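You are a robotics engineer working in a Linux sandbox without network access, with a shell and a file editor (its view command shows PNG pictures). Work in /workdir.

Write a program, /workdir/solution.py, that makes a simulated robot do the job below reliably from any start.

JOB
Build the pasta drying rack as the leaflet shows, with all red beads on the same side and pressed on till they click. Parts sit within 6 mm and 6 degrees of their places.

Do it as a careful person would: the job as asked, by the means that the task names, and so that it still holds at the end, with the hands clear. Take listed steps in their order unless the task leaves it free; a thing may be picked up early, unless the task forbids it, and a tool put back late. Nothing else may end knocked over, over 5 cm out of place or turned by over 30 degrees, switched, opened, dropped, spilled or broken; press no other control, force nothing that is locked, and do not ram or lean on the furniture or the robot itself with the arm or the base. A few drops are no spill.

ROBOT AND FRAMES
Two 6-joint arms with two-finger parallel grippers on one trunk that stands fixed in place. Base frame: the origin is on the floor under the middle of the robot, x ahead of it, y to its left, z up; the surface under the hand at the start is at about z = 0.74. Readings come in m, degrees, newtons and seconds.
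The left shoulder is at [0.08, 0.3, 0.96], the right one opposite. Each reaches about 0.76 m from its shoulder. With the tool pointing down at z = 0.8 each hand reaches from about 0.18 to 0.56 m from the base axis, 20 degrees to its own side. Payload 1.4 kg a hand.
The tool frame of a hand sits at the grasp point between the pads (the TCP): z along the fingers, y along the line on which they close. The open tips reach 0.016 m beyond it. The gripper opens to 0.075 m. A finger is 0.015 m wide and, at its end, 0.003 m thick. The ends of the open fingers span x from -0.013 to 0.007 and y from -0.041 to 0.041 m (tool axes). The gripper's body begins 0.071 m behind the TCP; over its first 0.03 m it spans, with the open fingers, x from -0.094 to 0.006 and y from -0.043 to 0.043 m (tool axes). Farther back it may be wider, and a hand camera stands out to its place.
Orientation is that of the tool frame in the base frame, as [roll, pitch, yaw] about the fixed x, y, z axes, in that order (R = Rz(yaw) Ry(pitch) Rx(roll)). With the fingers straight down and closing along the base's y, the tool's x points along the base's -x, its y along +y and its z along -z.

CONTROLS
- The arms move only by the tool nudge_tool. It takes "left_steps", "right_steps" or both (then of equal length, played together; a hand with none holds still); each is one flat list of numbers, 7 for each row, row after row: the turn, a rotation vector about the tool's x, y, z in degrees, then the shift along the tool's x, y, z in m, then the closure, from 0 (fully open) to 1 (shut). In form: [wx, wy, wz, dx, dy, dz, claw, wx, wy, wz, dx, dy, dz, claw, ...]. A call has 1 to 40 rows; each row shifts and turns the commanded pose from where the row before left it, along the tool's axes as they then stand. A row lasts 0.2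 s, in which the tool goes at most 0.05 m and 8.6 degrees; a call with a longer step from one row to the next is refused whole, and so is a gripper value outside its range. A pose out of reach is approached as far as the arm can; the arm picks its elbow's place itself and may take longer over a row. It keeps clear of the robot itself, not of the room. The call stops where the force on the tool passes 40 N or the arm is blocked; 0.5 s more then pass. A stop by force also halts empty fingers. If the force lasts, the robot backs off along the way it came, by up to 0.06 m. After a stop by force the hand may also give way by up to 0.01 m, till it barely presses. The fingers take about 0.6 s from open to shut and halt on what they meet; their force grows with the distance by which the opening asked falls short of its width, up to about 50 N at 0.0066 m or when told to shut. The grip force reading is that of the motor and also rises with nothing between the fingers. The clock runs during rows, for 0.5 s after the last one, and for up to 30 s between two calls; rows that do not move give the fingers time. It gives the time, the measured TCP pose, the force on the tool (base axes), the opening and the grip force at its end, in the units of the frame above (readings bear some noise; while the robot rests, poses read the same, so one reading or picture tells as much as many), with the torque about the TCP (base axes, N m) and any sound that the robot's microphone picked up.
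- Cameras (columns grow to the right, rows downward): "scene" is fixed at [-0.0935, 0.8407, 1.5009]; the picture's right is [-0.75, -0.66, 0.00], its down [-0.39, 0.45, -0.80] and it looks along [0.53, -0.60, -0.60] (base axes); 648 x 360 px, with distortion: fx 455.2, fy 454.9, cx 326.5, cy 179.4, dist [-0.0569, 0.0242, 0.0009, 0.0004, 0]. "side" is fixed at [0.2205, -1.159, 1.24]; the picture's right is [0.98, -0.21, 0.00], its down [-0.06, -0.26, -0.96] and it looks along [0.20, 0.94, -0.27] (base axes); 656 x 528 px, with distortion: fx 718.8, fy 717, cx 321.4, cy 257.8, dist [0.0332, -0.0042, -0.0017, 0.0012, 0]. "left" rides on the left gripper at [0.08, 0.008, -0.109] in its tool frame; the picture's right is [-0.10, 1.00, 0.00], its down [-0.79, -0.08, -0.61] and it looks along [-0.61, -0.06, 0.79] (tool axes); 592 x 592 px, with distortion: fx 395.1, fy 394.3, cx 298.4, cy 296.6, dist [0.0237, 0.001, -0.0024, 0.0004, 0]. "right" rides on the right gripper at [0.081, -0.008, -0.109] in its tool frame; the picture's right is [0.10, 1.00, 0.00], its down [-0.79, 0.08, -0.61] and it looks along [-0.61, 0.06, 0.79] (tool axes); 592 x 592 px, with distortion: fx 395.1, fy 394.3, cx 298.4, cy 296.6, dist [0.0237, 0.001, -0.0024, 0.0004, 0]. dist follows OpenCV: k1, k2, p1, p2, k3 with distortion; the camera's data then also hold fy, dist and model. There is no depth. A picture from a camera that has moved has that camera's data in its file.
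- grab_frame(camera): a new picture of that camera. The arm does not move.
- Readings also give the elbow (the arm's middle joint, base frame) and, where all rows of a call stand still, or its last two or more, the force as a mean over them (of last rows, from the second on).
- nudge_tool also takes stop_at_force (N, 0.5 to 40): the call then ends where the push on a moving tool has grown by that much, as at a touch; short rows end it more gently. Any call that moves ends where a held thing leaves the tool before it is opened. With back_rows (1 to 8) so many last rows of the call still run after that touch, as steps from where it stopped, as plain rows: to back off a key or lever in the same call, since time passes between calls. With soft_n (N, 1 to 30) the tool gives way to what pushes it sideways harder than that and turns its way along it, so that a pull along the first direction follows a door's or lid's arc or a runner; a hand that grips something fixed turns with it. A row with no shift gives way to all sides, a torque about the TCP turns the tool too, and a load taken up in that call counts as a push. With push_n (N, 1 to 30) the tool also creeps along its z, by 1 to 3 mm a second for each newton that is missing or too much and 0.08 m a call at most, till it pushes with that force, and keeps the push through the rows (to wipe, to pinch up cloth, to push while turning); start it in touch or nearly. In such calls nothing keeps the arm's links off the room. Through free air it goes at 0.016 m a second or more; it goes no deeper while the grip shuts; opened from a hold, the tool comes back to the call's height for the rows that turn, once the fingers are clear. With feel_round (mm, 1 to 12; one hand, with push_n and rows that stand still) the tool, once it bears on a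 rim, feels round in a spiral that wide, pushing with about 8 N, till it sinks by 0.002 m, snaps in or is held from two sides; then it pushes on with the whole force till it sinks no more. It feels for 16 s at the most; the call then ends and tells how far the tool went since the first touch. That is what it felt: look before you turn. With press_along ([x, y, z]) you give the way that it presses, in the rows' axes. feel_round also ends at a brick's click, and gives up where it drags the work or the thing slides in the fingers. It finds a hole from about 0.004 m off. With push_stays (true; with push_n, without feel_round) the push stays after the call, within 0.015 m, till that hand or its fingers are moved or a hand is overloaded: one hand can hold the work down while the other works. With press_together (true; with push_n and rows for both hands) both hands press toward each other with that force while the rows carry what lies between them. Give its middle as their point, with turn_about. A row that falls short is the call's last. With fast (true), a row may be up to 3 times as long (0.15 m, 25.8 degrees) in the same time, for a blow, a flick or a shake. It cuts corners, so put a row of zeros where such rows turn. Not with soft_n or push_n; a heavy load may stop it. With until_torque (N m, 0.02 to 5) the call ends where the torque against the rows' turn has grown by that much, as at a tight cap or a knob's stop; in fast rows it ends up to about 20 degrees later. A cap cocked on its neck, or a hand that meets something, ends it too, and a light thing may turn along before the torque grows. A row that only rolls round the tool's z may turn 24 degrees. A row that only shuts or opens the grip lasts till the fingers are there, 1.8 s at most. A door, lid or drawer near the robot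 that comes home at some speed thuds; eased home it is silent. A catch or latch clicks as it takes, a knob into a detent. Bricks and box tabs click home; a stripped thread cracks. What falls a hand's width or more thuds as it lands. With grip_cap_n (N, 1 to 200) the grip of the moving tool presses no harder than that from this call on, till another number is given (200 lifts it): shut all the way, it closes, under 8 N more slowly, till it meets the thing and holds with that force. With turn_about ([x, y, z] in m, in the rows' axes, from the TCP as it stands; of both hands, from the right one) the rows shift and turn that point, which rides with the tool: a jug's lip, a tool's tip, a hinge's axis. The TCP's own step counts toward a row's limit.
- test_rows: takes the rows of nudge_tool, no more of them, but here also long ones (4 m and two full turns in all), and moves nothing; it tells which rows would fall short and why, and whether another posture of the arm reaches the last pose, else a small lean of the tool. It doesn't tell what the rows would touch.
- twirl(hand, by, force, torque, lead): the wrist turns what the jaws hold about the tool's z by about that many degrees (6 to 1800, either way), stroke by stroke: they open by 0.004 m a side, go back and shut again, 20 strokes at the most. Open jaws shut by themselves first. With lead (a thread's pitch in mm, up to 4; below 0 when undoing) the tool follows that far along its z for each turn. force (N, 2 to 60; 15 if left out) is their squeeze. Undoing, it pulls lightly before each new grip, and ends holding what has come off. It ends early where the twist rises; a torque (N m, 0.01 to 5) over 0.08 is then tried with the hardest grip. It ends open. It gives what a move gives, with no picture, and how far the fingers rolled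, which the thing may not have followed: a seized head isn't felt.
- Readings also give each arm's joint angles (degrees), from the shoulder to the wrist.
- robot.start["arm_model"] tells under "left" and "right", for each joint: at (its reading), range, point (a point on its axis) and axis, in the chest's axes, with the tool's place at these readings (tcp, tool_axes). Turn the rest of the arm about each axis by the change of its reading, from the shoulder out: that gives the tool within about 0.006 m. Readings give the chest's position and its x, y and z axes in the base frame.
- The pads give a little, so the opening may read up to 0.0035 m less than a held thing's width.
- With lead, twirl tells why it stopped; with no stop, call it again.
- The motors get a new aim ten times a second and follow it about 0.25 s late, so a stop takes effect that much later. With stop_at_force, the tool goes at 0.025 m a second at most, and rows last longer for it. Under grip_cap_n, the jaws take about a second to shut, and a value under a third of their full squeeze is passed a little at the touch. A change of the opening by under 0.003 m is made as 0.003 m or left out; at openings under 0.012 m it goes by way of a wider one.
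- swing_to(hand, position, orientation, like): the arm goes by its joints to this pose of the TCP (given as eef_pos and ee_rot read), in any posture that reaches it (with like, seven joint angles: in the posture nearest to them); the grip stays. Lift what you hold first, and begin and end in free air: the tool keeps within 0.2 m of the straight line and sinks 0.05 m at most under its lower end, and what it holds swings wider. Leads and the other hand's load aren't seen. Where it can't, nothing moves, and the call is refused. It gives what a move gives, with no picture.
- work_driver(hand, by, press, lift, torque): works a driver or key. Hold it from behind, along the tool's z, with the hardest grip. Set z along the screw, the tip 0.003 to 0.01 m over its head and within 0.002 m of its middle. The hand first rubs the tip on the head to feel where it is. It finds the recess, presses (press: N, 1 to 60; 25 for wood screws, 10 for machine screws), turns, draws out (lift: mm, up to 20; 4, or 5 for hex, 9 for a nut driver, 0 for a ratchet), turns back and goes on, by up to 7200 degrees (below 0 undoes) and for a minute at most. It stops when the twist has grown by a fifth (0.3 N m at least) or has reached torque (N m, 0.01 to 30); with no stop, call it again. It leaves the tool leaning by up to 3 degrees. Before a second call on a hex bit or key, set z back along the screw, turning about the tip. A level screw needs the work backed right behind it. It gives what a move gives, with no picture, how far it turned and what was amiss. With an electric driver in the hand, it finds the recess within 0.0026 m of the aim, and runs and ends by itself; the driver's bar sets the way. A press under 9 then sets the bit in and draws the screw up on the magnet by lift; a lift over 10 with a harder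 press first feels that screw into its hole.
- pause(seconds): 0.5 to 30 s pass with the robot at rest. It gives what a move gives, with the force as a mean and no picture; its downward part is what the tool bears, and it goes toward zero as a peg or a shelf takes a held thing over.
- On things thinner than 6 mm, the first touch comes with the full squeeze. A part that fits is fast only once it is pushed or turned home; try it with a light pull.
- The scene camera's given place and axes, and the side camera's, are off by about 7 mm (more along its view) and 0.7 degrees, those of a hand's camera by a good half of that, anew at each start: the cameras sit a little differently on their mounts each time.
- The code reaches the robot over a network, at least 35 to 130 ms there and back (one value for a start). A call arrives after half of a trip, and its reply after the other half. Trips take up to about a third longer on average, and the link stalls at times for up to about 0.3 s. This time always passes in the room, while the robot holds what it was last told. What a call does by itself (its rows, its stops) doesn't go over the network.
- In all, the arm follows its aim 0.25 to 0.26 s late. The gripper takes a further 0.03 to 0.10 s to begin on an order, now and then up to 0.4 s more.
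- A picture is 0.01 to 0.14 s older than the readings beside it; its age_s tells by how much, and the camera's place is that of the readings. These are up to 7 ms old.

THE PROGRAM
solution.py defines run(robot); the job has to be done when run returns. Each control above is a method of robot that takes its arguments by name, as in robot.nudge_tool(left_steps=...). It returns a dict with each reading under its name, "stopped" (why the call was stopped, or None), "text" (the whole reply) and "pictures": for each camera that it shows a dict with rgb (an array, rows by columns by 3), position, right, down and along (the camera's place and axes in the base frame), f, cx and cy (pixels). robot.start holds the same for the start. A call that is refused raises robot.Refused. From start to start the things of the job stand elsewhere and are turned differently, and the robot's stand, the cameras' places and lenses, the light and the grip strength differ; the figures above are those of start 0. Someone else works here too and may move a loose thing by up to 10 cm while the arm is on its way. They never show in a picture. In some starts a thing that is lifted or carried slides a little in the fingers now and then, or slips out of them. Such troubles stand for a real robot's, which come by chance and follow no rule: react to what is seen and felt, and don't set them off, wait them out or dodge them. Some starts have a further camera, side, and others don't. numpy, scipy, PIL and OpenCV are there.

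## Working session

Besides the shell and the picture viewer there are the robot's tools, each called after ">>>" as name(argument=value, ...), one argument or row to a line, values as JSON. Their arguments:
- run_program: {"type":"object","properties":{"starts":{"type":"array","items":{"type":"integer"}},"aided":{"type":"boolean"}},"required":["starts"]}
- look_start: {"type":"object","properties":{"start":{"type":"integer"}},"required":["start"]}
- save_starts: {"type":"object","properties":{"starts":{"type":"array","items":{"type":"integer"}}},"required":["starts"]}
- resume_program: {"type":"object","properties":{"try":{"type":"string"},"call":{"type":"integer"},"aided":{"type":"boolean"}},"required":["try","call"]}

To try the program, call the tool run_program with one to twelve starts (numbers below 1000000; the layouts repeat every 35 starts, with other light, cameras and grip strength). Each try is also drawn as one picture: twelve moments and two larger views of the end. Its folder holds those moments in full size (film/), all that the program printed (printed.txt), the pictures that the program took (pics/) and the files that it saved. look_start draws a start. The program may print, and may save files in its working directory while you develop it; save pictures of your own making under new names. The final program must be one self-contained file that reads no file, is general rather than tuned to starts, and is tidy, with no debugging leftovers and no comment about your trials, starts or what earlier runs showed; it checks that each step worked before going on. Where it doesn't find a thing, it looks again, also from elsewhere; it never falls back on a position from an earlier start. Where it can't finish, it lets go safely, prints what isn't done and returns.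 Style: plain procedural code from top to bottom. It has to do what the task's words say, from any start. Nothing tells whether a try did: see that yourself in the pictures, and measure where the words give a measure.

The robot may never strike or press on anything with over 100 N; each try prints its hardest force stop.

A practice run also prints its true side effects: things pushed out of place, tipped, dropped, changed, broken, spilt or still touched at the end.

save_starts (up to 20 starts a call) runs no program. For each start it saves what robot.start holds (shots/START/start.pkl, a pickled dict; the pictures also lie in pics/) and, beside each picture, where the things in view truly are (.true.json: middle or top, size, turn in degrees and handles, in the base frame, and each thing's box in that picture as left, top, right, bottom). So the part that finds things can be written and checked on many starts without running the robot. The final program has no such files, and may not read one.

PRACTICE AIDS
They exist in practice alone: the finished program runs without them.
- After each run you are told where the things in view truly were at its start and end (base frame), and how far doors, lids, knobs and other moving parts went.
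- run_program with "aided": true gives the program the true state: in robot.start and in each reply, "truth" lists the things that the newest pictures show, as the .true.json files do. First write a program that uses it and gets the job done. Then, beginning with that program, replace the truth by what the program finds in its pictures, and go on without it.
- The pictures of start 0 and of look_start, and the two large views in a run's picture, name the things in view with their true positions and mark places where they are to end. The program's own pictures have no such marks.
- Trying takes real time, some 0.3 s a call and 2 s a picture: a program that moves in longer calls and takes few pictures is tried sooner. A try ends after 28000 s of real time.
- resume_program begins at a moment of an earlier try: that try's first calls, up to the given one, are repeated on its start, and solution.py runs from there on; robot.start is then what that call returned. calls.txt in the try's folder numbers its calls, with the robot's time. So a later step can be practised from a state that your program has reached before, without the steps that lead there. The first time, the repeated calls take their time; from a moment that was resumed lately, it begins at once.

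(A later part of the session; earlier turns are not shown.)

```bash
cd /workdir; cat src/c_belief.py src/d_shapes.py src/e_room.py
```

```text
# ---------------------------------------------------------------- the belief about arms, cameras and things

PASSING = np.array([0.1, 0.05, 0.05, 0.1, 0.15, 0.1])      # deviation of the joints' passing errors


def grow_belief(deviations):
    """Makes room for more unknowns and tells where they are."""
    count = len(state['cov'])
    place = slice(count, count + len(deviations))
    state['cov'] = np.pad(state['cov'], (0, len(deviations)))
    state['cov'][place, place] = np.diag(np.square(deviations))
    return place


def put(name, parent, T, deviations, shape=None):
    """Sets a frame's pose in its parent (a frame, a hand or None) and forgets what was known of it."""
    if name not in frames:
        frames[name] = {'place': grow_belief(deviations), 'shape': shape}
    frames[name].update(parent=parent, pose=T, lost=False)
    state['cov'][frames[name]['place']] = state['cov'][:, frames[name]['place']] = 0
    set_play(name, deviations)
    loosen(name, 1)


def set_play(name, deviations, about=np.eye(4)):
    """Tells how a frame may move in its parent, in the axes of a frame given in its own."""
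    frames[name]['play'] = adjoint(about) * deviations


def loosen(name, times):
    """Allows for a frame having moved by so many times its play."""
    place, moves = frames[name]['place'], frames[name]['play'] * times
    state['cov'][place, place] += moves @ moves.T


def linearised(name):
    """The pose of a frame or hand in the base frame, and its twist as a function of the unknowns."""
    if name is None or name in HANDS:
        J = np.zeros((6, len(state['cov'])))
        if name is None:
            return np.eye(4), J
        chain = links(name, true_joints(name))
        J[:, arms[name]['place']] = screws(chain) @ error_terms(name, arms[name]['q']) * DEG
        return chain[6], J + linearised(name + ' mount')[1]
    T, J = linearised(frames[name]['parent'])
    T = T @ frames[name]['pose']
    J[:, frames[name]['place']] += adjoint(T)
    return T, J


def where(name):
    if name is None:
        return np.eye(4)
    if name in HANDS:
        return tool_at(name, true_joints(name))
    return where(frames[name]['parent']) @ frames[name]['pose']


def relative(name, other):
    """The pose of a frame in another, and its twist in its own axes as a function of the unknowns."""
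    (T, J), (U, K) = linearised(name), linearised(other)
    return inverse(U) @ T, adjoint(inverse(T)) @ (J - K)


def doubt(name, other, point=np.eye(4)):
    """Deviations of a frame fixed on one thing, relative to another thing."""
    H = adjoint(inverse(point)) @ relative(name, other)[1]
    return np.sqrt(np.diag(H @ state['cov'] @ H.T))


def attach(name, parent):
    """Lets a frame ride on another parent from now on."""
    T, H = relative(name, parent)
    change = np.eye(len(state['cov']))
    change[frames[name]['place']] = H
    state['cov'] = change @ state['cov'] @ change.T
    frames[name].update(parent=parent, pose=T)


def correct(step):
    for arm in arms.values():
        arm['errors'] = arm['errors'] + step[arm['place']]
    for frame in frames.values():
        frame['pose'] = frame['pose'] @ from_twist(step[frame['place']])


def insist(name, other, T, deviations, point=np.eye(4)):
    """Takes in that a frame fixed on a thing lies at T in another thing, within so much."""
    now, H = relative(name, other)
    miss = -twist_of(inverse(T) @ now @ point)
    H = adjoint(inverse(point)) @ H
    turn = (inverse(T) @ now @ point)[:3, :3]
    H = np.vstack([turn @ H[:3], turn @ H[3:]])
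    gain = state['cov'] @ H.T @ np.linalg.inv(H @ state['cov'] @ H.T + np.diag(np.square(deviations)))
    correct(gain @ miss)
    state['cov'] = state['cov'] - gain @ H @ state['cov']


def snapshot():
    return state['cov'].copy(), *({name: dict(entry) for name, entry in table.items()} for table in (arms, frames))


def restore(saved):
    state['cov'] = saved[0].copy()
    for table, entries in zip((arms, frames), saved[1:]):
        table.clear()
        table.update({name: dict(entry) for name, entry in entries.items()})


def carrier(name):
    """The hand that a frame rides on, or None."""
    while name is not None and name not in HANDS:
        name = frames[name]['parent']
    return name


def held(hand):
    return next((name for name in things() if frames[name]['parent'] == hand), None)


def in_hand(names):
    return next((name for name in names if carrier(name)), None)


def family(name):
    """A frame and all that ride on it."""
    return [name] + [part for child, frame in frames.items() if frame['parent'] == name for part in family(child)]


def lineage(name):
    """A frame and those that it rides on, the lowest first."""
    return [] if name is None or name in HANDS else lineage(frames[name]['parent']) + [name]


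def things():
    return [name for name, frame in frames.items() if frame['shape'] and not frame['lost']]


def posture():
    return {hand: (arm['q'], arm['slack'], arm['width']) for hand, arm in arms.items()}


def set_posture(new):
    """Tells the belief where the arms are, or were for a picture. Joints that moved have new passing errors."""
    for hand, arm in arms.items():
        moved = abs(new[hand][0] - arm['q'])
        arm['q'], arm['slack'], arm['width'] = new[hand]
        keep = np.exp(-np.maximum(moved - 0.04, 0) / [0.5, 3, 3, 3, 1.5, 1.5] - 0.01)
        passing = np.arange(6, 12) + arm['place'].start
        arm['errors'] = arm['errors'] * np.r_[np.ones(6), keep, 1, 1]
        state['cov'][passing] *= keep[:, None]
        state['cov'][:, passing] *= keep
        state['cov'][passing, passing] += (1 - keep ** 2) * PASSING ** 2


def take_readings(reply):
    """Takes in a reply. A joint's backlash lies behind its last move, which after a long sweep its command shows."""
    state['reply'], new = reply, {}
    for hand, arm in arms.items():
        q = read_joints(reply, hand)
        pull = joints_for(hand, arm['command'], True)[0] - q
        slack = np.where(arm.pop('swept', 0), -BACKLASH * np.clip(pull / 0.15, -1, 1), arm['slack'] - (q - arm['q']))
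        new[hand] = q, slack.clip(-BACKLASH, BACKLASH), reply[hand + '_width']
    set_posture(new)


def begin(robot):
    start = robot.start
    arms.clear()
    frames.clear()
    state.update(robot=robot, reply=start, cov=np.zeros((0, 0)), random=np.random.default_rng(0), lenses={}, heard='')
    for hand in HANDS:
        arms[hand] = {'q': read_joints(start, hand), 'command': read_pose(start, hand), 'closure': 0.0,
                      'width': start[hand + '_width'], 'slack': np.zeros(6), 'load': (np.zeros(3), np.zeros(3)),
                      'errors': np.r_[np.zeros(12), 0.03, 0.15], 'trim': np.zeros(6), 'extra': np.zeros((2, 6)),
                      'place': grow_belief(np.r_[0.45, 0.15, 0.15, 2.3, 2.3, 2.3, PASSING, 0.01, 0.25])}
        put(hand + ' mount', None, SHOULDER[hand], spread([1.6, 1.6, 1], [0.17, 0.17, 0]))
        # The readings are zeroed in the home posture: there the offsets turn the tool but don't shift it.
        home = shift(0.4, SHOULDER[hand][1, 3], 0.88)
        shifts = (adjoint(inverse(home)) @ screws(links(hand, joints_for(hand, home @ DOWN)[0])))[:3] * DEG
        change = np.eye(len(state['cov']))
        change[frames[hand + ' mount']['place'], arms[hand]['place']][:3, :6] = -shifts
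        state['cov'] = change @ state['cov'] @ change.T
    for camera, picture in start['pictures'].items():
        u, _, v = np.linalg.svd(np.column_stack([picture['right'], picture['down'], picture['along']]))
        T = pose(u @ v, picture['position'])
        state['lenses'][camera] = {key: picture[key] for key in ('f', 'cx', 'cy')}
        state['lenses'][camera].update(fy=picture.get('fy', picture['f']), dist=picture.get('dist', np.zeros(5)),
                                       size=picture['rgb'].shape[1::-1])
        if camera in HANDS:
            put(camera + ' camera', camera, inverse(read_pose(start, camera)) @ T, spread([2.9, 2.9, 6], 0.33))
        else:
            put(camera + ' camera', None, T, spread([7, 7, 12], 0.7))


# ---------------------------------------------------------------- shapes (given in mm)
# A shape is a list of parts. A part has edges (two ends, the normals of two faces, whether it is a
# crease) and, if it is a solid, the planes of its convex hull and a block around it.

def solid(corners, is_round=False, crease=60):
    corners = np.array(corners, float) * MM
    hull, edges = ConvexHull(corners), []
    for face, ends in enumerate(hull.simplices):
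        for skip, neighbour in enumerate(hull.neighbors[face]):
            a, b = hull.equations[face, :3], hull.equations[neighbour, :3]
            if neighbour > face and a @ b < 1 - 1e-7:
                edges.append(np.r_[corners[np.delete(ends, skip)].ravel(), a, b, a @ b < math.cos(crease * DEG)])
    low, high = corners.min(0), corners.max(0)
    return {'edges': np.array(edges), 'planes': np.unique(hull.equations.round(7), axis=0),
            'middle': (low + high) / 2, 'half': (high - low) / 2, 'round': is_round}


def slab(x, y, levels):
    """A solid with a rectangular section around x, y; levels are (z, half length, half width)."""
    return solid([(x + i * a, y + j * b, z) for z, a, b in levels for i in (-1, 1) for j in (-1, 1)])


def block(x, y, half_x, half_y, low, high):
    return slab(x, y, [(low, half_x, half_y), (high, half_x, half_y)])


def circle(x, radius, y=0, z=0):
    return [(x, y + radius * math.cos(a), z + radius * math.sin(a)) for a in np.arange(24) * math.pi / 12]


def turned(profile):
    """A solid turned about the x axis; the profile is a list of (x, radius)."""
    return solid([point for x, radius in profile for point in circle(x, radius)], True, 50)


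def rim(corners, normal):
    """A closed line on a face, such as the mouth of a hole."""
    corners = np.array(corners, float) * MM
    return {'edges': np.array([np.r_[a, b, normal, normal, 1] for a, b in zip(corners, np.roll(corners, -1, 0))])}


def rectangle(x, half_x, half_y, z):
    return rim([(x + i * half_x, j * half_y, z) for i, j in ((1, 1), (1, -1), (-1, -1), (-1, 1))], [0, 0, 1])


SOCKET, SOCKET_TOP, PLATE_TOP = 105, 52, 18
HOLES, HOLE_HEIGHT, BAR_HALF = (-100, -60, -20, 20, 60, 100), 215, 8
ROD_TIP, HEAD_HALF, BEAD_HALF = 250, 10, 10.5

FOOT = [slab(0, 0, [(0, 134.3, 73.7), (16.8, 134.3, 73.7), (PLATE_TOP, 133.1, 72.5)])]
FOOT += [block(x, 0, 19.3, 26.2, PLATE_TOP, SOCKET_TOP) for x in (-SOCKET, SOCKET)]
FOOT += [rectangle(x, 10, 16.7, SOCKET_TOP) for x in (-SOCKET, SOCKET)]
UPRIGHT = [block(0, 0, 7.8, 14.8, 0, 200.2), block(0, 0, BAR_HALF, 118, 200.2, 229.8)]
UPRIGHT += [rim(circle(side * BAR_HALF, 6.5, y, HOLE_HEIGHT), [side, 0, 0]) for y in HOLES for side in (-1, 1)]
ROD = [turned([(-HEAD_HALF, 6.8), (-5.5, 11.4), (9.3, 11.4), (HEAD_HALF, 10.7)]),
       turned([(HEAD_HALF, 5.9), (ROD_TIP - 1.2, 5.9), (ROD_TIP - 0.2, 4.9)])]
BEAD = [turned([(-10.3, 7), (-5.6, 11.4), (9.9, 11.4), (BEAD_HALF, 10.8)]), rim(circle(10, 6.2), [1, 0, 0])]
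TRAY = [dict(block(0, 0, 78, 55, 0, 18), edges=np.zeros((0, 13))),
        rim([(math.copysign(72, math.cos(a)) + 6 * math.cos(a), math.copysign(49, math.sin(a)) + 6 * math.sin(a), 18)
             for a in np.add.outer(np.arange(4) * 90, [1, 30, 60, 89]).ravel() * DEG], [0, 0, 1])]
HOLDER = [block(0, 0, 61.8, 59.7, 0, 11.5)] + [block(x, 0, 16.8, 23.6, 11.5, 36) for x in (-32, 32)]
CRADLE = [block(0, 0, 90.5, 120.5, 0, 4)] + [block(x, 0, 6, 120.5, 4, 20) for x in (-80, 80)]
STRIP = [block(0, 0, 160, 18, 0, 5)] + [block(0, y, 156, 2, 5, 8) for y in (-10, 10)]
LEAFLET = [block(0.5, 0, 0.5, 209.5, 2, 301), dict(block(90, 0, 89, 209.5, 2, 200), edges=np.zeros((0, 13)))]

FINGER = ((16, -6, 3), (7, -11, 4), (0, -15, 6), (-10, -23, 9), (-20, -31, 13), (-30, -40, 16), (-40, -50, 20),
          (-48, -66, 23), (-56, -94, 26), (-71, -94, 26))       # z, least x and thickness, in the tool's frame
HAND_BODY = [block(-44, 0, 52, 46, -110, -67), block(-44, 0, 33, 33, -200, -110)]
FINGERS = {side: [solid([(x, side * y, z) for z, least, thick in levels for x in (least - 2, 8) for y in (-1, thick + 2)])
                  for levels in (FINGER[:7], FINGER[6:])] for side in (-1, 1)}


def solids(shape):
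    return [part for part in shape if 'planes' in part]


# ---------------------------------------------------------------- keeping clear of things

ROOM = [block(500, 0, 1500, 1500, 0, 740), block(0, 0, 160, 440, 835, 900), block(-50, 0, 50, 50, 900, 1700)]


def hand_balls(width):
    """Balls (x, y, z, radius) that fill the gripper and its camera, in the tool's frame."""
    balls = [(x, side * (width / 2 / MM + y), z, 1) for z, least, thick in FINGER for side in (-1, 1)
             for x in np.linspace(least, 6, min((6 - least) // 7 + 1, 6)) for y in ((1, thick - 1) if z <= 0 else (1.5,))]
    balls += [(x, y, z, 12) for x in np.linspace(-84, -4, 5) for y in np.linspace(-33, 33, 4) for z in (-79, -95)]
    balls += [(-44, 0, z, 33) for z in range(-110, -210, -20)]
    balls += [(x, 0, -125, 9) for x in range(0, 80, 15)] + [(88, 0, -120, 23)]
    return np.array(balls) * MM


def moved_balls(T, balls):
    return np.c_[apply(T, balls[:, :3]), balls[:, 3]]


def shape_balls(shape):
    balls = []
    for part in solids(shape):
        radius = part['half'].min()
        axes = [np.linspace(radius - half, half - radius, int((half - radius) / 0.008 + 1.7)) for half in part['half']]
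        balls += [np.r_[part['middle'] + point, radius] for point in itertools.product(*axes)]
    return np.array(balls)


def tool_balls(hand, width=None):
    """Balls of the gripper and of what it holds."""
    balls = [hand_balls(arms[hand]['width'] if width is None else width)]
    for name in things():
        if carrier(name) == hand:
            balls.append(moved_balls(inverse(where(hand)) @ where(name), shape_balls(frames[name]['shape'])))
    return np.vstack(balls)


def link_balls(chain):
    shoulder, elbow, wrist = chain[1:4, :3, 3]
    balls = [np.r_[apply(chain[3], [0.074, 0, 0.065]), 0.04], np.r_[wrist, 0.042]]
    balls += [np.r_[elbow + (wrist - elbow) * share, 0.045] for share in np.linspace(0, 0.85, 7)]
    return np.array(balls + [np.r_[shoulder + (elbow - shoulder) * share, 0.05] for share in (0.5, 0.75)])


def arm_balls(hand, q, tool):
    chain = links(hand, q)
    return np.vstack([moved_balls(chain[6], tool), link_balls(chain)])


def obstacles(hand, ignore=(), other=True):
    """Blocks of all that the hand must not touch, and the balls of the other arm."""
    placed = [(np.eye(4), part) for part in ROOM]
    for name in things():
        if carrier(name) != hand and name not in ignore:
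            placed += [(where(name), part) for part in solids(frames[name]['shape'])]
    second = OTHER[hand]
    return {'into': np.array([inverse(T @ shift(*part['middle'])) for T, part in placed]),
            'half': np.array([part['half'] for _, part in placed]),
            'round': np.array([part['round'] for _, part in placed]),
            'arm': arm_balls(second, true_joints(second), hand_balls(arms[second]['width']))[::-2] if other else None}


def gaps(balls, around):
    """How far each ball is from the blocks."""
    local = balls[:, :3] @ around['into'][:, :3, :3].transpose(0, 2, 1) + around['into'][:, None, :3, 3]
    local[around['round'], :, 1] = length(local[around['round'], :, 1:])
    local[around['round'], :, 2] = 0
    outside = abs(local) - around['half'][:, None]
    return (length(outside.clip(0)) + outside.max(2).clip(None, 0)).min(0) - balls[:, 3]


def between_arms(mine, theirs):
    return (length(mine[::-2, None, :3] - theirs[:, :3]) - mine[::-2, 3:] - theirs[:, 3]).min() - 0.02


def clearance(balls, around):
    gap = gaps(balls, around).min()
    return gap if around['arm'] is None else min(gap, between_arms(balls, around['arm']))
```

```bash
cd /workdir; cat src/g_motion.py src/h_travel.py src/j_looking.py
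```

```text
# ---------------------------------------------------------------- moving against the joints' friction

KICK = np.array([2.4, 2.0, 1.7, 1.35, 1.5, 1.45])           # pulse that just moves a joint, in lags
KICK_GAIN = np.array([0.25, 0.55, 0.42, 0.35, 0.33, 0.36])  # step for each degree of pulse beyond that
KICK_NOISE = np.array([0.12, 0.3, 0.15, 0.1, 0.07, 0.05])
LARGEST_KICK = 0.7


def friction(hand, q):
    """The command that leaves the joints free of strain at q, and by how much they trail a moving one."""
    own, load = torques(hand, q)
    lag = np.array([0.33, 0.33, 0.3, 0.75, 0.8, 0.7]) + np.array([0.108] * 3 + [0.2] * 3) * abs(own + load)
    return q - load / STIFFNESS - [0, 0.12, 0.12, 0, 0, 0] + arms[hand]['trim'], lag


def send(commands, fast=False):
    """Plays lists of commanded joint angles, one list for each hand that is to move."""
    swept = {hand: arms[hand].pop('swept', 0) for hand in commands}
    for first in range(0, max(map(len, commands.values())), 40):
        steps = {}
        for hand, path in commands.items():
            arm, rows = arms[hand], []
            arm['swept'] = swept[hand]
            for q in path[first:first + 40]:
                step = twist_of(inverse(arm['command']) @ tool_at(hand, q, True))
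                step /= max(1, max(length(step[:3]) / 0.049, length(step[3:]) / 0.148) / (3 if fast else 1))
                turn, move = (step[3:] / DEG).round(2), step[:3].round(4)
                arm['command'] = arm['command'] @ from_twist(np.r_[move, turn * DEG])
                rows += turn.tolist() + move.tolist() + [float(arm['closure'])]
            steps[hand + '_steps'] = rows
        take_readings(state['robot'].nudge_tool(fast=fast, **steps))
        state['heard'] += ''.join(line for line in state['reply']['text'].splitlines() if line.startswith('heard'))
        if state['reply']['stopped']:
            reason = state['reply']['stopped']
            for hand in commands:
                reset_command(hand)
            raise Failed('the arm was stopped: ' + reason)


def reset_command(hand):
    """Sets the commanded pose to the present one."""
    reply = state['reply']
    arms[hand]['command'] = read_pose(reply, hand)
    try:
        take_readings(state['robot'].swing_to(hand=hand, position=list(reply[hand + '_eef_pos']),
                                              orientation=list(reply[hand + '_ee_rot'])))
    except state['robot'].Refused:
        pass


def leading(hand, path):
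    """The commands for a list of true joint angles, each ahead by the joint's lag and backlash."""
    arm, commands, last, lead = arms[hand], [], true_joints(hand), np.zeros(6)
    slack = arm['slack']
    for q in path:
        lead = np.clip(lead + (q - last) / 0.1, -1, 1)
        slack = np.clip(slack - BACKLASH * (q - last) / 0.1, -BACKLASH, BACKLASH)
        rest, lag = friction(hand, q - joint_errors(hand, q - joint_errors(hand, q)) + arm['slack'] - slack)
        commands.append(rest + lead * lag)
        last = q
    arm['swept'] = np.ptp([true_joints(hand)] + path, axis=0) > 0.6
    return commands + commands[-1:] * 2


def glide(hand, path):
    send({hand: leading(hand, path)})


def in_steps(corners, metres=0.035, degrees=5.0):
    """Joint angles along straight lines between the corners, in steps that begin and end gently."""
    path = []
    for a, b in zip(corners, corners[1:]):
        reach = abs(b - a) @ [0.5, 0.45, 0.35, 0.2, 0.15, 0.05] * DEG
        count = int(max(reach / metres, length(b - a) / degrees)) + 2
        even = np.arange(1, count + 1) / count
        path += [a + (b - a) * share for share in even - np.sin(2 * np.pi * even) / 20]
    return path


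def straight(hand, start, goal, metres):
    """Joint angles along a straight line of the tool, and their least room to the limits."""
    step = twist_of(inverse(start) @ goal)
    count = int(max(length(step[:3]), length(step[3:]) * 0.25) / metres) + 1
    found = [joints_for(hand, start @ from_twist(step * (i + 1) / count)) for i in range(count)]
    return [q for q, _ in found], min(room for _, room in found)


def slide(hand, goal, metres=0.01):
    """Moves the tool on a straight line, by so much in each row."""
    path, room = straight(hand, where(hand), goal, metres)
    if room < 0.5:
        raise NoWay('a place is out of reach')
    glide(hand, path)


def best_joint_steps(effect, miss):
    """The joint steps that leave the least miss, allowing for how unsure each joint's step is."""
    noise, best = length(effect.T), (np.inf, None)
    for used in itertools.product((False, True), repeat=6):
        used, steps = np.array(used), np.zeros(6)
        if used.any():
            part = effect[:, used]
            steps[used] = np.linalg.solve(part.T @ part + np.diag((0.05 * noise[used]) ** 2 + 0.05), part.T @ miss)
            unsure = np.hypot(KICK_NOISE, np.minimum(0.3 * abs(steps), 0.15)) * noise * used
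            rest = abs(effect @ steps - miss)
            cost = np.sum(rest ** 2 + 100 * (rest - 0.7).clip(0) ** 2) + np.sum(unsure ** 2)
            if cost < best[0]:
                best = cost, steps
    return best[1]


def kick(hand, steps):
    """Moves joints by small steps: a short pulse for the finest, a held command for the others."""
    arm = arms[hand]
    before = arm['q']
    rest, lag = friction(hand, before)
    pulsed = (steps != 0) & (abs(steps) < LARGEST_KICK)
    way = (steps > 0).astype(int), np.arange(6)
    held = np.where(pulsed, rest, rest + steps + np.sign(steps) * lag)
    peak = np.where(pulsed, rest + np.sign(steps) * (KICK * lag + arm['extra'][way]) + steps / KICK_GAIN, held)
    send({hand: [held, peak, held]}, fast=True)
    short = (steps - (arm['q'] - before)) * (steps != 0)
    arm['trim'] = np.clip(arm['trim'] + short * np.where(pulsed, 0.1 / KICK_GAIN, 0.4), -lag, lag)
    arm['extra'][way] = np.clip(arm['extra'][way] + 0.25 * short * np.sign(steps) * pulsed / KICK_GAIN, -0.5 * lag, 0.8 * lag)


def settle(hand, goal, tolerance, point=np.eye(4), tries=12, blend=np.eye(6)):
    """Brings a frame fixed on the tool to a goal, within a tolerance on the blended miss in that frame's axes."""
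    weights = blend / tolerance[:, None]
    for left in range(tries, -1, -1):
        chain = links(hand, true_joints(hand))
        back = inverse(chain[6] @ point)
        miss = weights @ twist_of(back @ goal)
        if abs(miss).max() < 1 or not left:
            return abs(miss).max() < 1
        kick(hand, best_joint_steps(weights @ adjoint(back) @ screws(chain) * DEG, miss))


def set_fingers(hand, width):
    """Opens or shuts the fingers to a width, with the arm at rest."""
    arms[hand]['closure'] = float(np.clip(1 - width / 0.075, 0, 1))
    send({hand: [friction(hand, arms[hand]['q'])[0]] * 5})


# ---------------------------------------------------------------- finding ways and viewpoints

LEVERS = np.array([0.55, 0.55, 0.45, 0.3, 0.25, 0.15]) * DEG
PARK = {'left': np.array([50, -25, 110, 70, 0, 0.0]), 'right': np.array([-50, -25, 110, 70, 0, 0.0])}


def find_way(hand, start, goal, room_at, margin):
    """Corners of a way in joint space that keeps a margin, less near its ends. None if there is none."""
    ends = [(q, room_at(q) - 0.002) for q in (start, goal)]

    def free_until(a, b):
        total, gone = length((b - a) * LEVERS) + 1e-9, 0.0
        while True:
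            q = a + (b - a) * min(1, gone / total)
            spare = room_at(q) - min([margin] + [room + 0.2 * length((q - end) * LEVERS) for end, room in ends])
            if spare < 0 or gone >= total:
                return 1.0 if spare >= 0 else max(0, gone - 0.03) / total
            gone += max(0.008, spare * 0.8)

    random, trees, way = state['random'], [[[start]], [[goal]]], [start, goal]
    for attempt in range(500 if free_until(start, goal) < 1 else 0):
        aim, size = start if random.random() < 0.5 else goal, random.choice([6, 15, 30])
        if random.random() < 0.5:
            aim = joints_for(hand, shift(*(random.normal(size=3) + [-0.5, 0, 0.3]) * size * 0.004) @ tool_at(hand, aim))[0]
        else:
            aim = aim + random.normal(size=6) * size
        aim, reached = aim.clip(LIMITS[0] + [50, 20, 20, 5, 5, 5], LIMITS[1] - [50, 20, 15, 5, 5, 5]), []
        for tree in trees[::1 if attempt % 2 else -1]:
            branch = min(tree, key=lambda nodes: length((nodes[-1] - aim) * LEVERS))
            share = free_until(branch[-1], aim)
            aim = branch[-1] + (aim - branch[-1]) * share
            tree.append(branch + [aim])
            reached.append(share)
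        way = trees[0][-1] + trees[1][-1][-2::-1] if reached[1] == 1 else None
        if way:
            break
    for _ in range(40 if way and len(way) > 2 else 0):
        i, j = sorted(random.choice(len(way) - 1, 2, replace=False)) if len(way) > 2 else (0, 0)
        a, b = (way[k] + (way[k + 1] - way[k]) * random.choice([0, random.random(), 1]) for k in (i, j))
        if j > i and free_until(a, b) == 1:
            way = way[:i + 1] + [a, b] + way[j + 1:]
            way = [q for k, q in enumerate(way) if k == 0 or length(q - way[k - 1]) > 0.01]
    return way


def travel(hand, goal, margin=0.03):
    """Takes the arm to these true joint angles through free air. With a load, it looks for a short and low way."""
    tool, around = tool_balls(hand), obstacles(hand)
    arms[hand]['trim'] = np.zeros(6)
    for room in (margin, margin * 0.6, margin * 0.3):
        ways = (find_way(hand, true_joints(hand), goal, lambda q: clearance(arm_balls(hand, q, tool), around), room)
                for _ in range(6 if held(hand) else 1))
        paths = [in_steps(way) for way in itertools.takewhile(bool, ways)]
        if paths:
            return glide(hand, min(paths, key=lambda path: sum(tool_at(hand, q)[2, 3] - TABLE for q in path)))
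    raise NoWay('there is no free way for the %s arm' % hand)


# ---------------------------------------------------------------- looking

KINDS = ('foot', 'cradle', 'leaflet', 'holder', 'strip', 'tray')
LOOKOUTS = {'right': [[7, -22, 103, 79, 17, 23], [-24, -5, 102, 43, 39, -85], [8, 1, 90, 69, 39, -96],
                      [-10, -25, 108, 72, 33, 5], [11, -1, 98, 69, 49, 67], [-15, -5, 100, 70, 15, -60]],
            'left': [[21, -25, 110, 77, -32, 31], [-24, -24, 103, 70, 8, -57], [-12, -18, 103, 73, 14, -55],
                     [22, -14, 102, 70, -13, 63], [29, -4, 111, 68, -57, -95], [24, -4, 90, 73, 2, 60]]}


def points_of(name, shares):
    return sum(shares[part][1] for part in family(name) if part in shares)


def share_of(name, fits):
    """The share of the edges of a thing, and of all on it, that the fits to some pictures have found."""
    weights = np.array([1 - 20 / (points_of(name, shares) + 20) for shares in fits])
    found = [overall({part: shares[part] for part in family(name) if part in shares}) for shares in fits]
    return weights @ found / max(sum(weights), 0.1)


def follow(pictures, names, watched):
    """Takes in pictures. A watched thing that fits badly is sought farther off. Tells which things are not seen."""
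    for name in watched:
        loosen(name, 0.05)
    tie_rods()
    before, loosened = snapshot(), []
    first = [observe(picture, names) for picture in pictures]
    fits, belief = first, snapshot()
    watched = [name for name in watched if sum(points_of(name, shares) for shares in first) >= 20]
    for name, times in itertools.product(watched, (1, 4)):
        if share_of(name, fits) < 0.66:
            restore(before)
            for entry in loosened + [(name, times)]:
                loosen(*entry)
            tie_rods()
            was = where(name)
            trial = [observe(pictures[i], names) for i in np.argsort([-points_of(name, shares) for shares in first])]
            needed = 0.5 + min(0.22, 5 * length((where(name) - was)[:3, 3]))
            if share_of(name, trial) > max(needed, share_of(name, fits) + 0.13 + 0.02 * times):
                log('  wide', name, times, *np.round([share_of(name, fits), share_of(name, trial)], 2))
                fits, belief, loosened = trial, snapshot(), loosened + [(name, times)]
    restore(belief)
    return [name for name in watched if share_of(name, fits) < 0.42]


def look(cameras, names, widely=True):
    """Takes pictures of these things, with what they stand on and what stands there too. Tells which are not seen."""
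    pictures = list(map(take_picture, cameras))
    watched = list(dict.fromkeys(part for name in names for part in lineage(name)))
    unseen = follow(pictures, [name for name in fitted() if lineage(name)[0] in watched],
                    [name for name in watched if name != 'tray' and widely])
    if 'tray' in watched:
        unseen += follow(list(map(hues, pictures)), ['tray'], ['tray'])
    return unseen


def back_off(hand):
    """Takes a hand out from among the things, the way that leaves it the most room."""
    start, around, balls = where(hand), obstacles(hand, other=False), tool_balls(hand)

    def merit(way):
        path, room = way
        return np.mean([min(0.04, clearance(arm_balls(hand, q, balls), around)) for q in path]) + min(room - 3, 0) * 0.005

    ways = sorted(unit(state['random'].normal(size=(150, 3)) + [-0.7, 0, 0.3]), key=lambda way: way[0])
    glide(hand, max((straight(hand, start, shift(*way * 0.07) @ start, 0.01) for way in ways), key=merit)[0])


def lookouts(hand):
    """Postures from which a hand's camera overlooks the table. The wrist is turned a little anew each time."""
    anew, arms[hand]['has looked'] = 'has looked' in arms[hand], True
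    return LOOKOUTS[hand] + state['random'].uniform(-1, 1, (6, 6)) * [5, 0, 0, 6, 10, 15] * anew


def mark_table():
    """Notes the part of the table that lies between the things. Where it ends beyond them is not known."""
    points = np.vstack([moved_balls(where(name), shape_balls(frames[name]['shape'][:1])) for name in KINDS])
    state['table'] = cv2.convexHull(points[points[:, 2] < TABLE + 0.04, :2].astype(np.float32))


def survey():
    """Finds all things from postures high above the table, and with them the errors of arms and cameras."""
    pictures = [take_picture(camera, state['robot'].start) for camera in state['lenses'] if camera not in HANDS]
    for hand, wanted in (('right', KINDS[:4]), ('left', KINDS), ('right', KINDS)):
        if hand == 'left':
            back_off(hand)
        elif wanted == KINDS and all(kind in frames for kind in KINDS):
            break
        arms[hand]['closure'] = 1.0
        for count, q in enumerate(lookouts(hand), 1):
            travel(hand, q, 0.04)
            pictures.append(take_picture(hand))
            if hand == 'left':
                observe(pictures[-1], fitted())
            for kind in wanted if count >= 3 else ():
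                if kind not in frames:
                    find(kind, pictures, TINTS if count == 6 else TINTS[:1])
            if count >= 3 and all(kind in frames for kind in wanted):
                break
        travel(hand, PARK[hand], 0.04)
    missing = [kind for kind in KINDS if kind not in frames]
    if missing:
        raise Failed('not found: ' + ', '.join(missing))
    mark_table()


def view_rows(hand, q, names):
    """What a look from these joint angles would tell, as rows of measurements of deviation 1."""
    now, lens = arms[hand]['q'], state['lenses'][hand]
    arms[hand]['q'] = q - joint_errors(hand, q)
    picture, (robot, balls) = {'camera': hand + ' camera', 'lens': lens}, robot_screens()
    links_to = {name: relative(name, hand + ' camera') for name in names}
    edges = visible_edges(picture, {name: T for name, (T, _) in links_to.items()},
                          robot + screens_of(name for name in things() if name not in names), balls)
    arms[hand]['q'] = now
    rows = [np.zeros((1, len(state['cov'])))]
    for name, (points, directions) in edges.items():
        _, normals, slopes = edge_pixels(lens, links_to[name][0], points, directions)
        slopes = np.einsum('na,nam->nm', normals, slopes) / (0.6 * max(1, len(points) / 20) ** 0.5)
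        slopes = np.vstack([np.eye(7)[0], np.c_[slopes[:, 6] * swell_of(name), slopes[:, :6]]])
        rows.append(np.linalg.qr(slopes, 'r')[1:, 1:] @ links_to[name][1])
    return np.vstack(rows)


def doubt_left(H, rows):
    shared = H @ state['cov'] @ rows.T
    return np.trace(H @ state['cov'] @ H.T - shared @ np.linalg.solve(rows @ state['cov'] @ rows.T + np.eye(len(rows)), shared.T))


def take_view(hand, parts, other=None, point=np.eye(4), tolerance=spread(1, 1), keep_clear=(), anew=False):
    """Takes a hand's camera to where it tells best how a frame on some things lies, or lies to another thing: after they
    have moved, or anew, to add to the last look. The other hand must stay free to go through the poses in keep_clear."""
    random, second, names = state['random'], OTHER[hand], parts + [other] if other else parts
    target = np.mean([where(name) @ point for name in parts], 0)[:3, 3]
    around, tool = obstacles(hand), tool_balls(hand)
    for T in keep_clear:
        around['arm'] = np.vstack([around['arm'], moved_balls(T, tool_balls(second))[::-2],
                                   link_balls(links(second, joints_for(second, T)[0]))[::2]])
    views, now = [], true_joints(hand)
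    for _ in range(5000):
        way = unit(random.normal(size=3) + unit(target - SHOULDER[hand][:3, 3]) + [0, 0, -0.5])
        side = unit(np.cross(way, random.normal(size=3)))
        eye = pose(np.c_[np.cross(side, way), side, way], target - way * random.uniform(0.15, 0.35))
        q, room = joints_for(hand, eye @ rot_y(17) @ rot_x(random.uniform(-15, 15)) @ shift(-0.08, 0, 0.109))
        if room > 5 and clearance(arm_balls(hand, q, tool), around) > 0.035:
            views.append(q)
        if len(views) == 90:
            break
    views += [now] * int(clearance(arm_balls(hand, now, tool), around) > 0.025)
    saved, times = snapshot(), 0.1 if anew else 1
    for name in parts + [frames[other]['parent'] or other] if other else parts:
        loosen(name, times)
    for arm in arms.values():
        passing = np.arange(6, 12) + arm['place'].start
        state['cov'][passing, passing] += (PASSING * times) ** 2
    H = np.vstack([adjoint(inverse(point)) @ relative(name, other)[1] / tolerance[:, None] for name in parts])
    known = view_rows(second, true_joints(second), [] if anew else names) / 2
    sights = np.array([unit(target - (tool_at(hand, q) @ frames[hand + ' camera']['pose'])[:3, 3]) for q in views + [now]])
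    costs = [doubt_left(H, np.vstack([known, view_rows(hand, q, names)])) * (1 + length((q - now) * LEVERS))
             * (4 if anew and sight @ sights[-1] > 0.9 else 1) for q, sight in zip(views, sights)]
    restore(saved)
    for index in np.argsort(costs)[:3]:
        try:
            return None if views[index] is now else travel(hand, views[index])
        except NoWay:
            pass
    raise Failed('the %s camera has no view of the %s' % (hand, parts[0]))
```

```bash
cd /workdir; cat src/k_handling.py src/o_rods.py
```

```text
# ---------------------------------------------------------------- taking and leaving things

BACK = shift(0, 0, -0.06)
WEIGHTS = {'upright': ((0, 0, 0.16), 1.3), 'tray': ((0, 0, 0), 0.8), 'rod': ((0.11, 0, 0), 0.22)}


def raised(T, height):
    return shift(0, 0, height) @ T


def choose(options, width, ignore=(), most=np.inf):
    """Of options (cost, hand, tool poses, plan), the plan that best keeps the arm from its limits and from things."""
    around, fingers, rated = {hand: obstacles(hand, ignore, False) for hand in HANDS}, hand_balls(width), []
    for cost, hand, poses, plan in options:
        found = list(itertools.takewhile(lambda entry: entry[1] > 2, (joints_for(hand, T) for T in poses)))
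        if len(found) == len(poses):
            postures, rooms = zip(*found)
            cost += sum(math.exp(-room / 7) for room in rooms) + 3 * math.exp((2 - min(rooms)) / 2.5)
            rated.append((cost, hand, poses, postures, plan))
    least, best = most, None
    for cost, hand, poses, postures, plan in sorted(rated, key=lambda entry: entry[0]):
        for T, q in zip(poses, postures):
            if cost < least:
                balls = arm_balls(hand, q, fingers)
                # The farther a part is from the fingertips, the less exactly its place is known.
                room = (gaps(balls, around[hand]) / (0.002 + 0.06 * length(balls[:, :3] - T[:3, 3]).clip(0, 0.2))).min()
                cost += 2 * math.exp(-2 * room) if room > 0 else np.inf
        if cost < least:
            least, best = cost, plan
    log('choose', round(least, 2), len(rated))
    if best is None:
        raise NoWay('no arm can do it from there')
    return best


def park(hand):
    arms[hand]['closure'] = 1.0
    travel(hand, PARK[hand])


def go(hand, T, then=()):
    """Takes the tool to a pose, from where it will go on to others. An idle arm that is in the way is parked."""
    other, tool = OTHER[hand], tool_balls(hand)
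    q, room = joints_for(hand, T)
    if room < 0.5:
        raise NoWay('a place is out of reach')
    if not held(other):
        theirs = obstacles(hand)['arm']
        if min(between_arms(arm_balls(hand, joints_for(hand, U)[0], tool), theirs) for U in (T, *then)) < 0.03:
            park(other)
    try:
        travel(hand, q)
    except NoWay:
        if held(other):
            raise
        park(other)
        travel(hand, q)


def watch(hands, *names):
    """Looks with the hands' cameras, and makes sure that each thing is seen."""
    unseen = look(hands, names)
    for name in names:
        if name in unseen:
            raise Unseen(name)


def approach(hand, name, grip, opening, tolerance, back=BACK):
    """Brings the open fingers round a thing; grip is the tool's pose in the thing's frame."""
    near = grip @ shift(*back[:3, 3] * 0.47)
    arms[hand]['closure'] = 1 - opening / 0.075
    go(hand, where(name) @ grip @ back, [where(name) @ grip])
    watch([hand], name)
    arms[hand]['way out'] = where(name) @ grip @ back
    slide(hand, where(name) @ near)
    watch([hand], name)
    settle(hand, where(name) @ near, tolerance * 2)
    slide(hand, where(name) @ grip, 0.006)
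    settle(hand, where(name) @ grip, tolerance)
    watch([hand], name)
    if not settle(hand, where(name) @ grip, tolerance) and not settle(hand, where(name) @ grip, tolerance * 1.6):
        raise Failed('the fingers do not get round the ' + name)


def bear(hand, name):
    """Lets the arm allow for the weight of what it holds, or for none."""
    middle, weight = WEIGHTS.get(name and name.split()[0], ((0, 0, 0), 0))
    arms[hand]['load'] = apply(frames[name]['pose'] if name else np.eye(4), middle), np.array([0, 0, -weight])
    arms[hand]['trim'] = np.zeros(6)


def pinch(hand, name, width):
    set_fingers(hand, 0)
    arms[hand]['held width'] = arms[hand]['width']
    log('  width', arms[hand]['width'])
    if not max(width - 0.004, 0.001) < arms[hand]['width'] < width + 0.003:
        raise Unseen(name)


def clasp(hand, name, grip, flat):
    """Lets a thing that the fingers have pinched ride on the hand."""
    frames[name]['taken from'] = frames[name]['parent'], frames[name]['pose']
    set_play(name, spread([0.7, 1, 0.7], [1.5, 1, 1.5]), grip)
    loosen(name, 1)
    attach(name, hand)
    insist(name, hand, np.eye(4), spread([50, 0.2, 50], [0.2 if flat else 50, 50, 0.2 if flat else 50]), grip)
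    set_play(name, spread([2, 0.3, 2], [0.7, 3, 0.7]), grip)
    bear(hand, name)
    arms[hand]['way out'] = None


def let_go(hand, name, parent, opening, way_out):
    attach(name, parent)
    bear(hand, None)
    arms[hand]['way out'] = way_out
    set_fingers(hand, opening)


def withdraw(hand):
    """Takes a hand back out of the tight place that it is in, if any."""
    if arms[hand].get('way out') is not None:
        try:
            slide(hand, arms[hand]['way out'])
        except NoWay:
            back_off(hand)
        arms[hand]['way out'] = None


def holding(name, T):
    """The tool's pose that puts the held thing at T."""
    return T @ inverse(frames[name]['pose'])


def miss_of(name, T, point=np.eye(4)):
    """How far a frame on a thing is from T, in mm and degrees."""
    return twist_of(inverse(T) @ where(name) @ point) / spread(1, 1)


def enter(hand, name, point, mouth, check, look_anew=None):
    """Puts a frame on the held thing into the opening at mouth(), whose x axis leads in. Joints that start from
    rest jerk, so it takes a run-up. Runs that end short of the opening show how to correct the aim."""
    aim, gains = np.zeros(6), itertools.chain([0.9, 0.6, 0.5], itertools.repeat(0.35))

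    def tool_for(depth):
        return holding(name, mouth() @ shift(depth * MM, 0, 0) @ from_twist((aim + aside) * spread(1, 1)) @ inverse(point))

    def run_to(depth):
        start, near = tool_for(-25), tool_for(-10)
        path = straight(hand, where(hand), start, 0.008)[0]
        glide(hand, path + path[-1:] + straight(hand, start, near, 0.005)[0] + straight(hand, near, tool_for(depth), 0.003)[0])

    def rehearse():
        run_to(-3)
        miss = miss_of(name, mouth() @ shift(-3 * MM, 0, 0), point)
        aim[:] = np.clip(aim - next(gains) * (miss - aside), [-5] * 3 + [-1] * 3, [5] * 3 + [1] * 3)

    def looked(pushed):
        check(pushed)
        return miss_of(name, mouth(), point)

    for attempt, (y, z) in enumerate(((0, 0), (0, 0), (0, 1.3), (0, -1.3), (1.3, 0), (-1.3, 0))):
        aside = np.array([0, y, z, 0, 0, 0])
        for _ in range(1 if attempt else 3):
            rehearse()
        if look_anew and attempt in (2, 4):
            look_anew(name)
        for _ in range(3):
            surprise = length((miss_of(name, mouth(), point) - looked(0))[1:3])
            log('  surprise', surprise.round(1))
            rehearse()
            if surprise < 0.8:
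                break
        run_to(8)
        log('  pushed', miss_of(name, mouth(), point).round(1))
        miss = looked(1)
        log('  seen', miss.round(1), 'aim', aim.round(1))
        if 1 < miss[0] < 5 and length(miss[1:3]) < 1.5:
            slide(hand, tool_for(11), 0.003)
            miss = looked(1)
            log('  seen', miss.round(1))
        if miss[0] > 5 and length(miss[1:3]) < 2.5:
            return
    raise Failed('the %s does not go in' % name)


# ---------------------------------------------------------------- the rods

TIP = shift(ROD_TIP * MM, 0, 0)
HOME = ROD_TIP - HEAD_HALF      # how far the tip lies beyond the first crossbar's outer face in the end
HALFWAY, NEAR_SECOND, THROUGH = 88, 188, 228       # where the grip may be changed, and before and in the second crossbar


def bars():
    """The right upright and the left one."""
    return sorted(UPRIGHTS, key=lambda name: where(name)[1, 3])


def hole(upright, index):
    """The mouth of a hole on a crossbar's right face, in the upright's frame, with x leading in. Hole 0 is farthest."""
    leftward = where(upright)[1, 0] > 0
    return rot_z(0 if leftward else 180) @ shift(-BAR_HALF * MM, HOLES[index] * MM, HOLE_HEIGHT * MM)


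def rod_place(index, depth=HOME):
    """The pose of a rod whose tip is so many mm in, on the line through two holes."""
    first, second = (where(name) @ hole(name, index) for name in bars())
    x = unit(second[:3, 3] - first[:3, 3])
    y = unit(np.cross(first[:3, 2], x))
    return pose(np.c_[x, y, np.cross(x, y)], first[:3, 3]) @ shift((depth - ROD_TIP) * MM, 0, 0)


def rod_in(index):
    """The rod that is meant for a hole."""
    return next((name for name in RODS if frames[name].get('hole') == index), None)


def bead_on(rod):
    return next((name for name in BEADS if frames[name]['parent'] == rod), None)


def depth_of(name):
    return HOME + miss_of(name, rod_place(frames[name]['hole']))[0]


def rod_at(name, depth):
    return rod_place(frames[name]['hole'], depth) @ rot_x(frames[name]['spin'])


def tie_rods():
    """Takes in that rods lie in the holes that they have gone through, however the crossbars have swayed."""
    for name in things():
        passed, place = frames[name].get('bars'), frames[name]['place']
        if passed == 2 and not carrier(name):
            state['cov'][place, place] += np.diag(spread([0, 10, 10], [0, 3, 3]) ** 2)
        for upright in bars()[:passed] if passed else ():
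            middle = hole(upright, frames[name]['hole']) @ shift(BAR_HALF * MM, 0, -0.3 * MM)
            along = (inverse(where(name)) @ where(upright) @ middle)[0, 3]
            insist(name, upright, middle, spread([1e3, 0.5, 0.5], 1e4), shift(along, 0, 0))


def shaken(times):
    """Allows for the rack and its parts having been pushed about."""
    loosen('foot', times * 0.4)
    for name in UPRIGHTS + [rod for rod in RODS if frames[rod]['parent'] == 'foot']:
        loosen(name, times)


def lay_rod(name, depth, unsure):
    """Takes in that a rod lies in its two holes, at a depth that is so many mm unsure."""
    put(name, 'foot', inverse(where('foot')) @ rod_place(frames[name]['hole'], depth), spread([unsure, 0, 0], 0))
    set_play(name, spread([1.5, 0, 0], 0))
    tie_rods()


def threading(index, last):
    """For each spin of the hand about the rod: the rod's poses on its way in, up to a depth."""
    places = [rod_place(index, depth) for depth in (-35, last / 2, last)]
    return {spin: [T @ rot_x(spin) for T in places] for spin in range(-120, 11, 10)}


def rod_grip(pitch, spin=0, along=-3):
    return rot_x(spin) @ shift(along * MM, 0, 0.003) @ rot_y(180 - pitch)


def pitch_cost(pitch):
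    """A steep hand has room, but from too far behind its camera sees the rod's head in place of its shaft."""
    return abs(pitch - 30) / 40 + max(0, pitch - 35) / 8


def grasp_rod(name, grip):
    approach('right', name, grip, 0.033, spread([1.2, 1, 1.2], [1.5, 2, 1]))
    pinch('right', name, 0.023 if grip[0, 3] < HEAD_HALF * MM else 0.012)
    clasp('right', name, grip, False)
    insist(name, 'right', inverse(grip) @ TIP, spread([50, 1, 50], 50), TIP)


def take_rod(index):
    """Takes a rod by its head, or by its shaft where the head lies too near the trunk."""
    options, loose = [], [rod_in(index)] if rod_in(index) else [name for name in RODS if 'hole' not in frames[name]]
    for last, along, extra in ((THROUGH, -3, 0), (HALFWAY, -3, 2), (HALFWAY, 80, 2.5), (HALFWAY, 120, 3)):
        ways = threading(index, last)
        for name, pitch, spin in itertools.product(loose, range(-25, 51, 5), ways):
            grip, T = rod_grip(pitch, 0, along), where(name)
            poses = [T @ grip, T @ grip @ BACK, raised(T, 0.04) @ grip] + [U @ grip for U in ways[spin]]
            options.append((extra + pitch_cost(pitch) - T[1, 3], 'right', poses, (name, grip)))
    name, grip = choose(options, 0.033)
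    grasp_rod(name, grip)
    frames[name].update(hole=index, bars=0)
    slide('right', raised(where('right'), 0.04))
    watch(['right'], name)


def next_bar(name):
    return bars()[min(frames[name]['bars'], 1)]


def view_tip(name, anew=False):
    """Takes the left camera to where it sees a held rod's tip and the next hole."""
    ahead = [holding(name, rod_at(name, depth)) for depth in np.linspace(depth_of(name) - 25, HOME, 5)]
    arms['left']['closure'] = 1.0
    take_view('left', [name], next_bar(name), TIP, spread([1.5, 0.5, 0.5], 1), ahead, anew)


def look_at_tip_anew(name):
    view_tip(name, True)
    look(['left'], [name, next_bar(name)], False)


def check_rod(name, pushed):
    """Looks at a held rod and the next hole. Before a push, it looks from more sides till the tip's place is sure."""
    rubbed = max(pushed, 0.25 * frames[name]['bars'])
    loosen(name, 0.4 * rubbed)
    shaken(rubbed)
    watch(HANDS[::-1], name, next_bar(name))
    for _ in range(0 if pushed else 2):
        log('  doubt', (doubt(name, next_bar(name), TIP)[1:3] / MM).round(1))
        if length(doubt(name, next_bar(name), TIP)[1:3]) > 0.75 * MM:
            look_at_tip_anew(name)


def enter_hole(name, depth):
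    enter('right', name, TIP, lambda: rod_at(name, depth) @ TIP, lambda pushed: check_rod(name, pushed), look_at_tip_anew)


def advance(name, depth, new_view=False):
    slide('right', holding(name, rod_at(name, depth)), 0.006)
    if new_view:
        view_tip(name)
    check_rod(name, 0.7)
    log('  at', depth, miss_of(name, rod_at(name, depth) @ TIP, TIP).round(1))
    if length(miss_of(name, rod_at(name, depth))[:3]) > 13:
        raise Failed('the %s is stuck' % name)


def leave_rod(name):
    """Lets go of a rod that is through one crossbar or both."""
    depth, passed = min(HOME, depth_of(name)), frames[name]['bars']
    way_out = shift(*-where(name)[:3, 0] * 0.04) @ where('right') if passed == 2 else where('right') @ BACK
    let_go('right', name, bars()[0], 0.033, way_out)
    if passed == 2:
        lay_rod(name, depth, 1.5)
    else:
        set_play(name, spread([2, 0.5, 0.5], [0, 3, 3]), shift((ROD_TIP - depth + BAR_HALF) * MM, 0, 0))
        loosen(name, 2)
    withdraw('right')


def start_rod(name):
    """Puts a held rod through the first crossbar, and leaves it there if the grip does not suit the rest of the way."""
    by_head = inverse(frames[name]['pose'])[0, 3] < 2 * HEAD_HALF * MM
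    frames[name]['spin'], last = choose([(extra, 'right', [holding(name, T) for T in way], (spin, last))
                                         for last, extra in ((HALFWAY, 2), (THROUGH, 0))[:1 + by_head]
                                         for spin, way in threading(frames[name]['hole'], last).items()], 0.033)
    log('spin', frames[name]['spin'], last)
    before = holding(name, rod_at(name, -35))
    go('right', before, [holding(name, rod_at(name, depth)) for depth in (last / 2, last)])
    view_tip(name)
    check_rod(name, 1)
    arms['right']['way out'] = before
    enter_hole(name, 0)
    advance(name, 30)
    advance(name, HALFWAY)
    frames[name]['bars'] = 1
    if last == HALFWAY:
        leave_rod(name)


def retake_rod(name):
    """Takes the head of a rod that hangs in the first crossbar, and brings the rod into line."""
    watch(HANDS[::-1], name)
    frames[name]['spin'] = miss_of(name, rod_place(frames[name]['hole']))[3]
    places = [where(name), rod_at(name, NEAR_SECOND), rod_at(name, THROUGH)]
    grips = [(pitch_cost(pitch), rod_grip(pitch, spin)) for pitch in range(20, 71, 5) for spin in range(-90, 91, 10)]
    grasp_rod(name, choose([(cost, 'right', [places[0] @ grip @ BACK] + [T @ grip for T in places], grip)
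                            for cost, grip in grips], 0.033, [name]))
    view_tip(name)
    check_rod(name, 0.5)
    slide('right', holding(name, where(name) @ shift(min(0, NEAR_SECOND - depth_of(name)) * MM, 0, 0)), 0.004)
    advance(name, depth_of(name))


def finish_rod(name):
    """Puts a rod that is through the first crossbar through the second one, and leaves it there."""
    if not carrier(name):
        retake_rod(name)
    advance(name, NEAR_SECOND, True)
    enter_hole(name, 2 * SOCKET)
    frames[name]['bars'] = 2
    around, fingers = obstacles('right'), hand_balls(arms['right']['width'])
    ends = {depth: holding(name, rod_at(name, depth)) for depth in range(THROUGH, HOME + 3)}
    advance(name, max([THROUGH - 5] + [depth for depth, T in ends.items()
                                       if joints_for('right', T)[1] > 1 and gaps(moved_balls(T, fingers), around).min() > -0.003]))
    leave_rod(name)


def head_grips():
    """The tool's poses on the head of a rod in the rack, in the rod's frame."""
    return [rot_x(spin) @ shift(-0.009, 0, 0.002) @ rot_y(180 - pitch) for pitch in range(40, 91, 5) for spin in range(-150, 31, 10)]


def gauge_rods(names):
    """Looks at the heads of rods in the rack. As a head can be taken for its own far side, it tries several depths for each."""
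    shaken(1)
    take_view('right', names, bars()[0], np.eye(4), spread([0.5, 3, 3], 5))
    depths = {name: depth_of(name) for name in names}
    watch(['right'], bars()[0])
    picture = take_picture('right')
    for name in names:
        before, trials = snapshot(), []
        for depth in range(HOME - 2, HOME - 35, -5):
            restore(before)
            lay_rod(name, depth, 2.5)
            share = overall(observe(picture, [name]))
            trials.append((share - 0.001 * abs(depth_of(name) - depths[name]), snapshot()))
        restore(max(trials, key=lambda trial: trial[0])[1])


def push_home(name, beyond):
    """Pushes a rod's head toward the crossbar with the fingertips, aiming so many mm beyond its place."""
    def tool_for(grip, depth):
        return rod_place(frames[name]['hole'], HOME + depth - HEAD_HALF) @ shift(*-apply(grip, [-0.002, 0, 0.016])) @ grip

    clear = min(-40, depth_of(name) - HOME - 30)
    grip = choose([(press_cost('right', tool_for(grip, 0), where(name)[:3, 0]), 'right', [tool_for(grip, 0), tool_for(grip, clear)], grip)
                   for grip in head_grips()], 0.004, [name])
    arms['right']['closure'] = 0.95
    go('right', tool_for(grip, clear), [tool_for(grip, 0)])
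    watch(['right'], bars()[0])
    arms['right']['way out'] = tool_for(grip, clear)
    slide('right', tool_for(grip, beyond), 0.004)
    withdraw('right')
    lay_rod(name, HOME - 1, 5)


def push_rods_home():
    """Pushes back the rods without a bead that stand out, as they creep while the rack is worked on."""
    names = [name for name in RODS if frames[name]['parent'] == 'foot' and not bead_on(name)]
    for beyond, allowed in ((3, 6), (5, 7), (7, 8), (None, 11)):
        gauge_rods(names)
        log('home', *['%.0f' % (HOME - depth_of(name)) for name in sorted(names, key=lambda name: frames[name]['hole'])])
        out = sorted((name for name in names if depth_of(name) < HOME - allowed), key=depth_of)
        if not out:
            return
        for name in out if beyond else ():
            push_home(name, beyond)
    raise Failed('the %s does not go home' % out[0])


def fit_rod(index):
    """Threads a rod through both crossbars."""
    if not in_hand(RODS) and not (rod_in(index) and frames[rod_in(index)]['bars']):
        take_rod(index)
    name = rod_in(index)
    if frames[name]['bars'] == 0:
        start_rod(name)
    if frames[name]['bars'] == 1:
        finish_rod(name)
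    push_rods_home()
```

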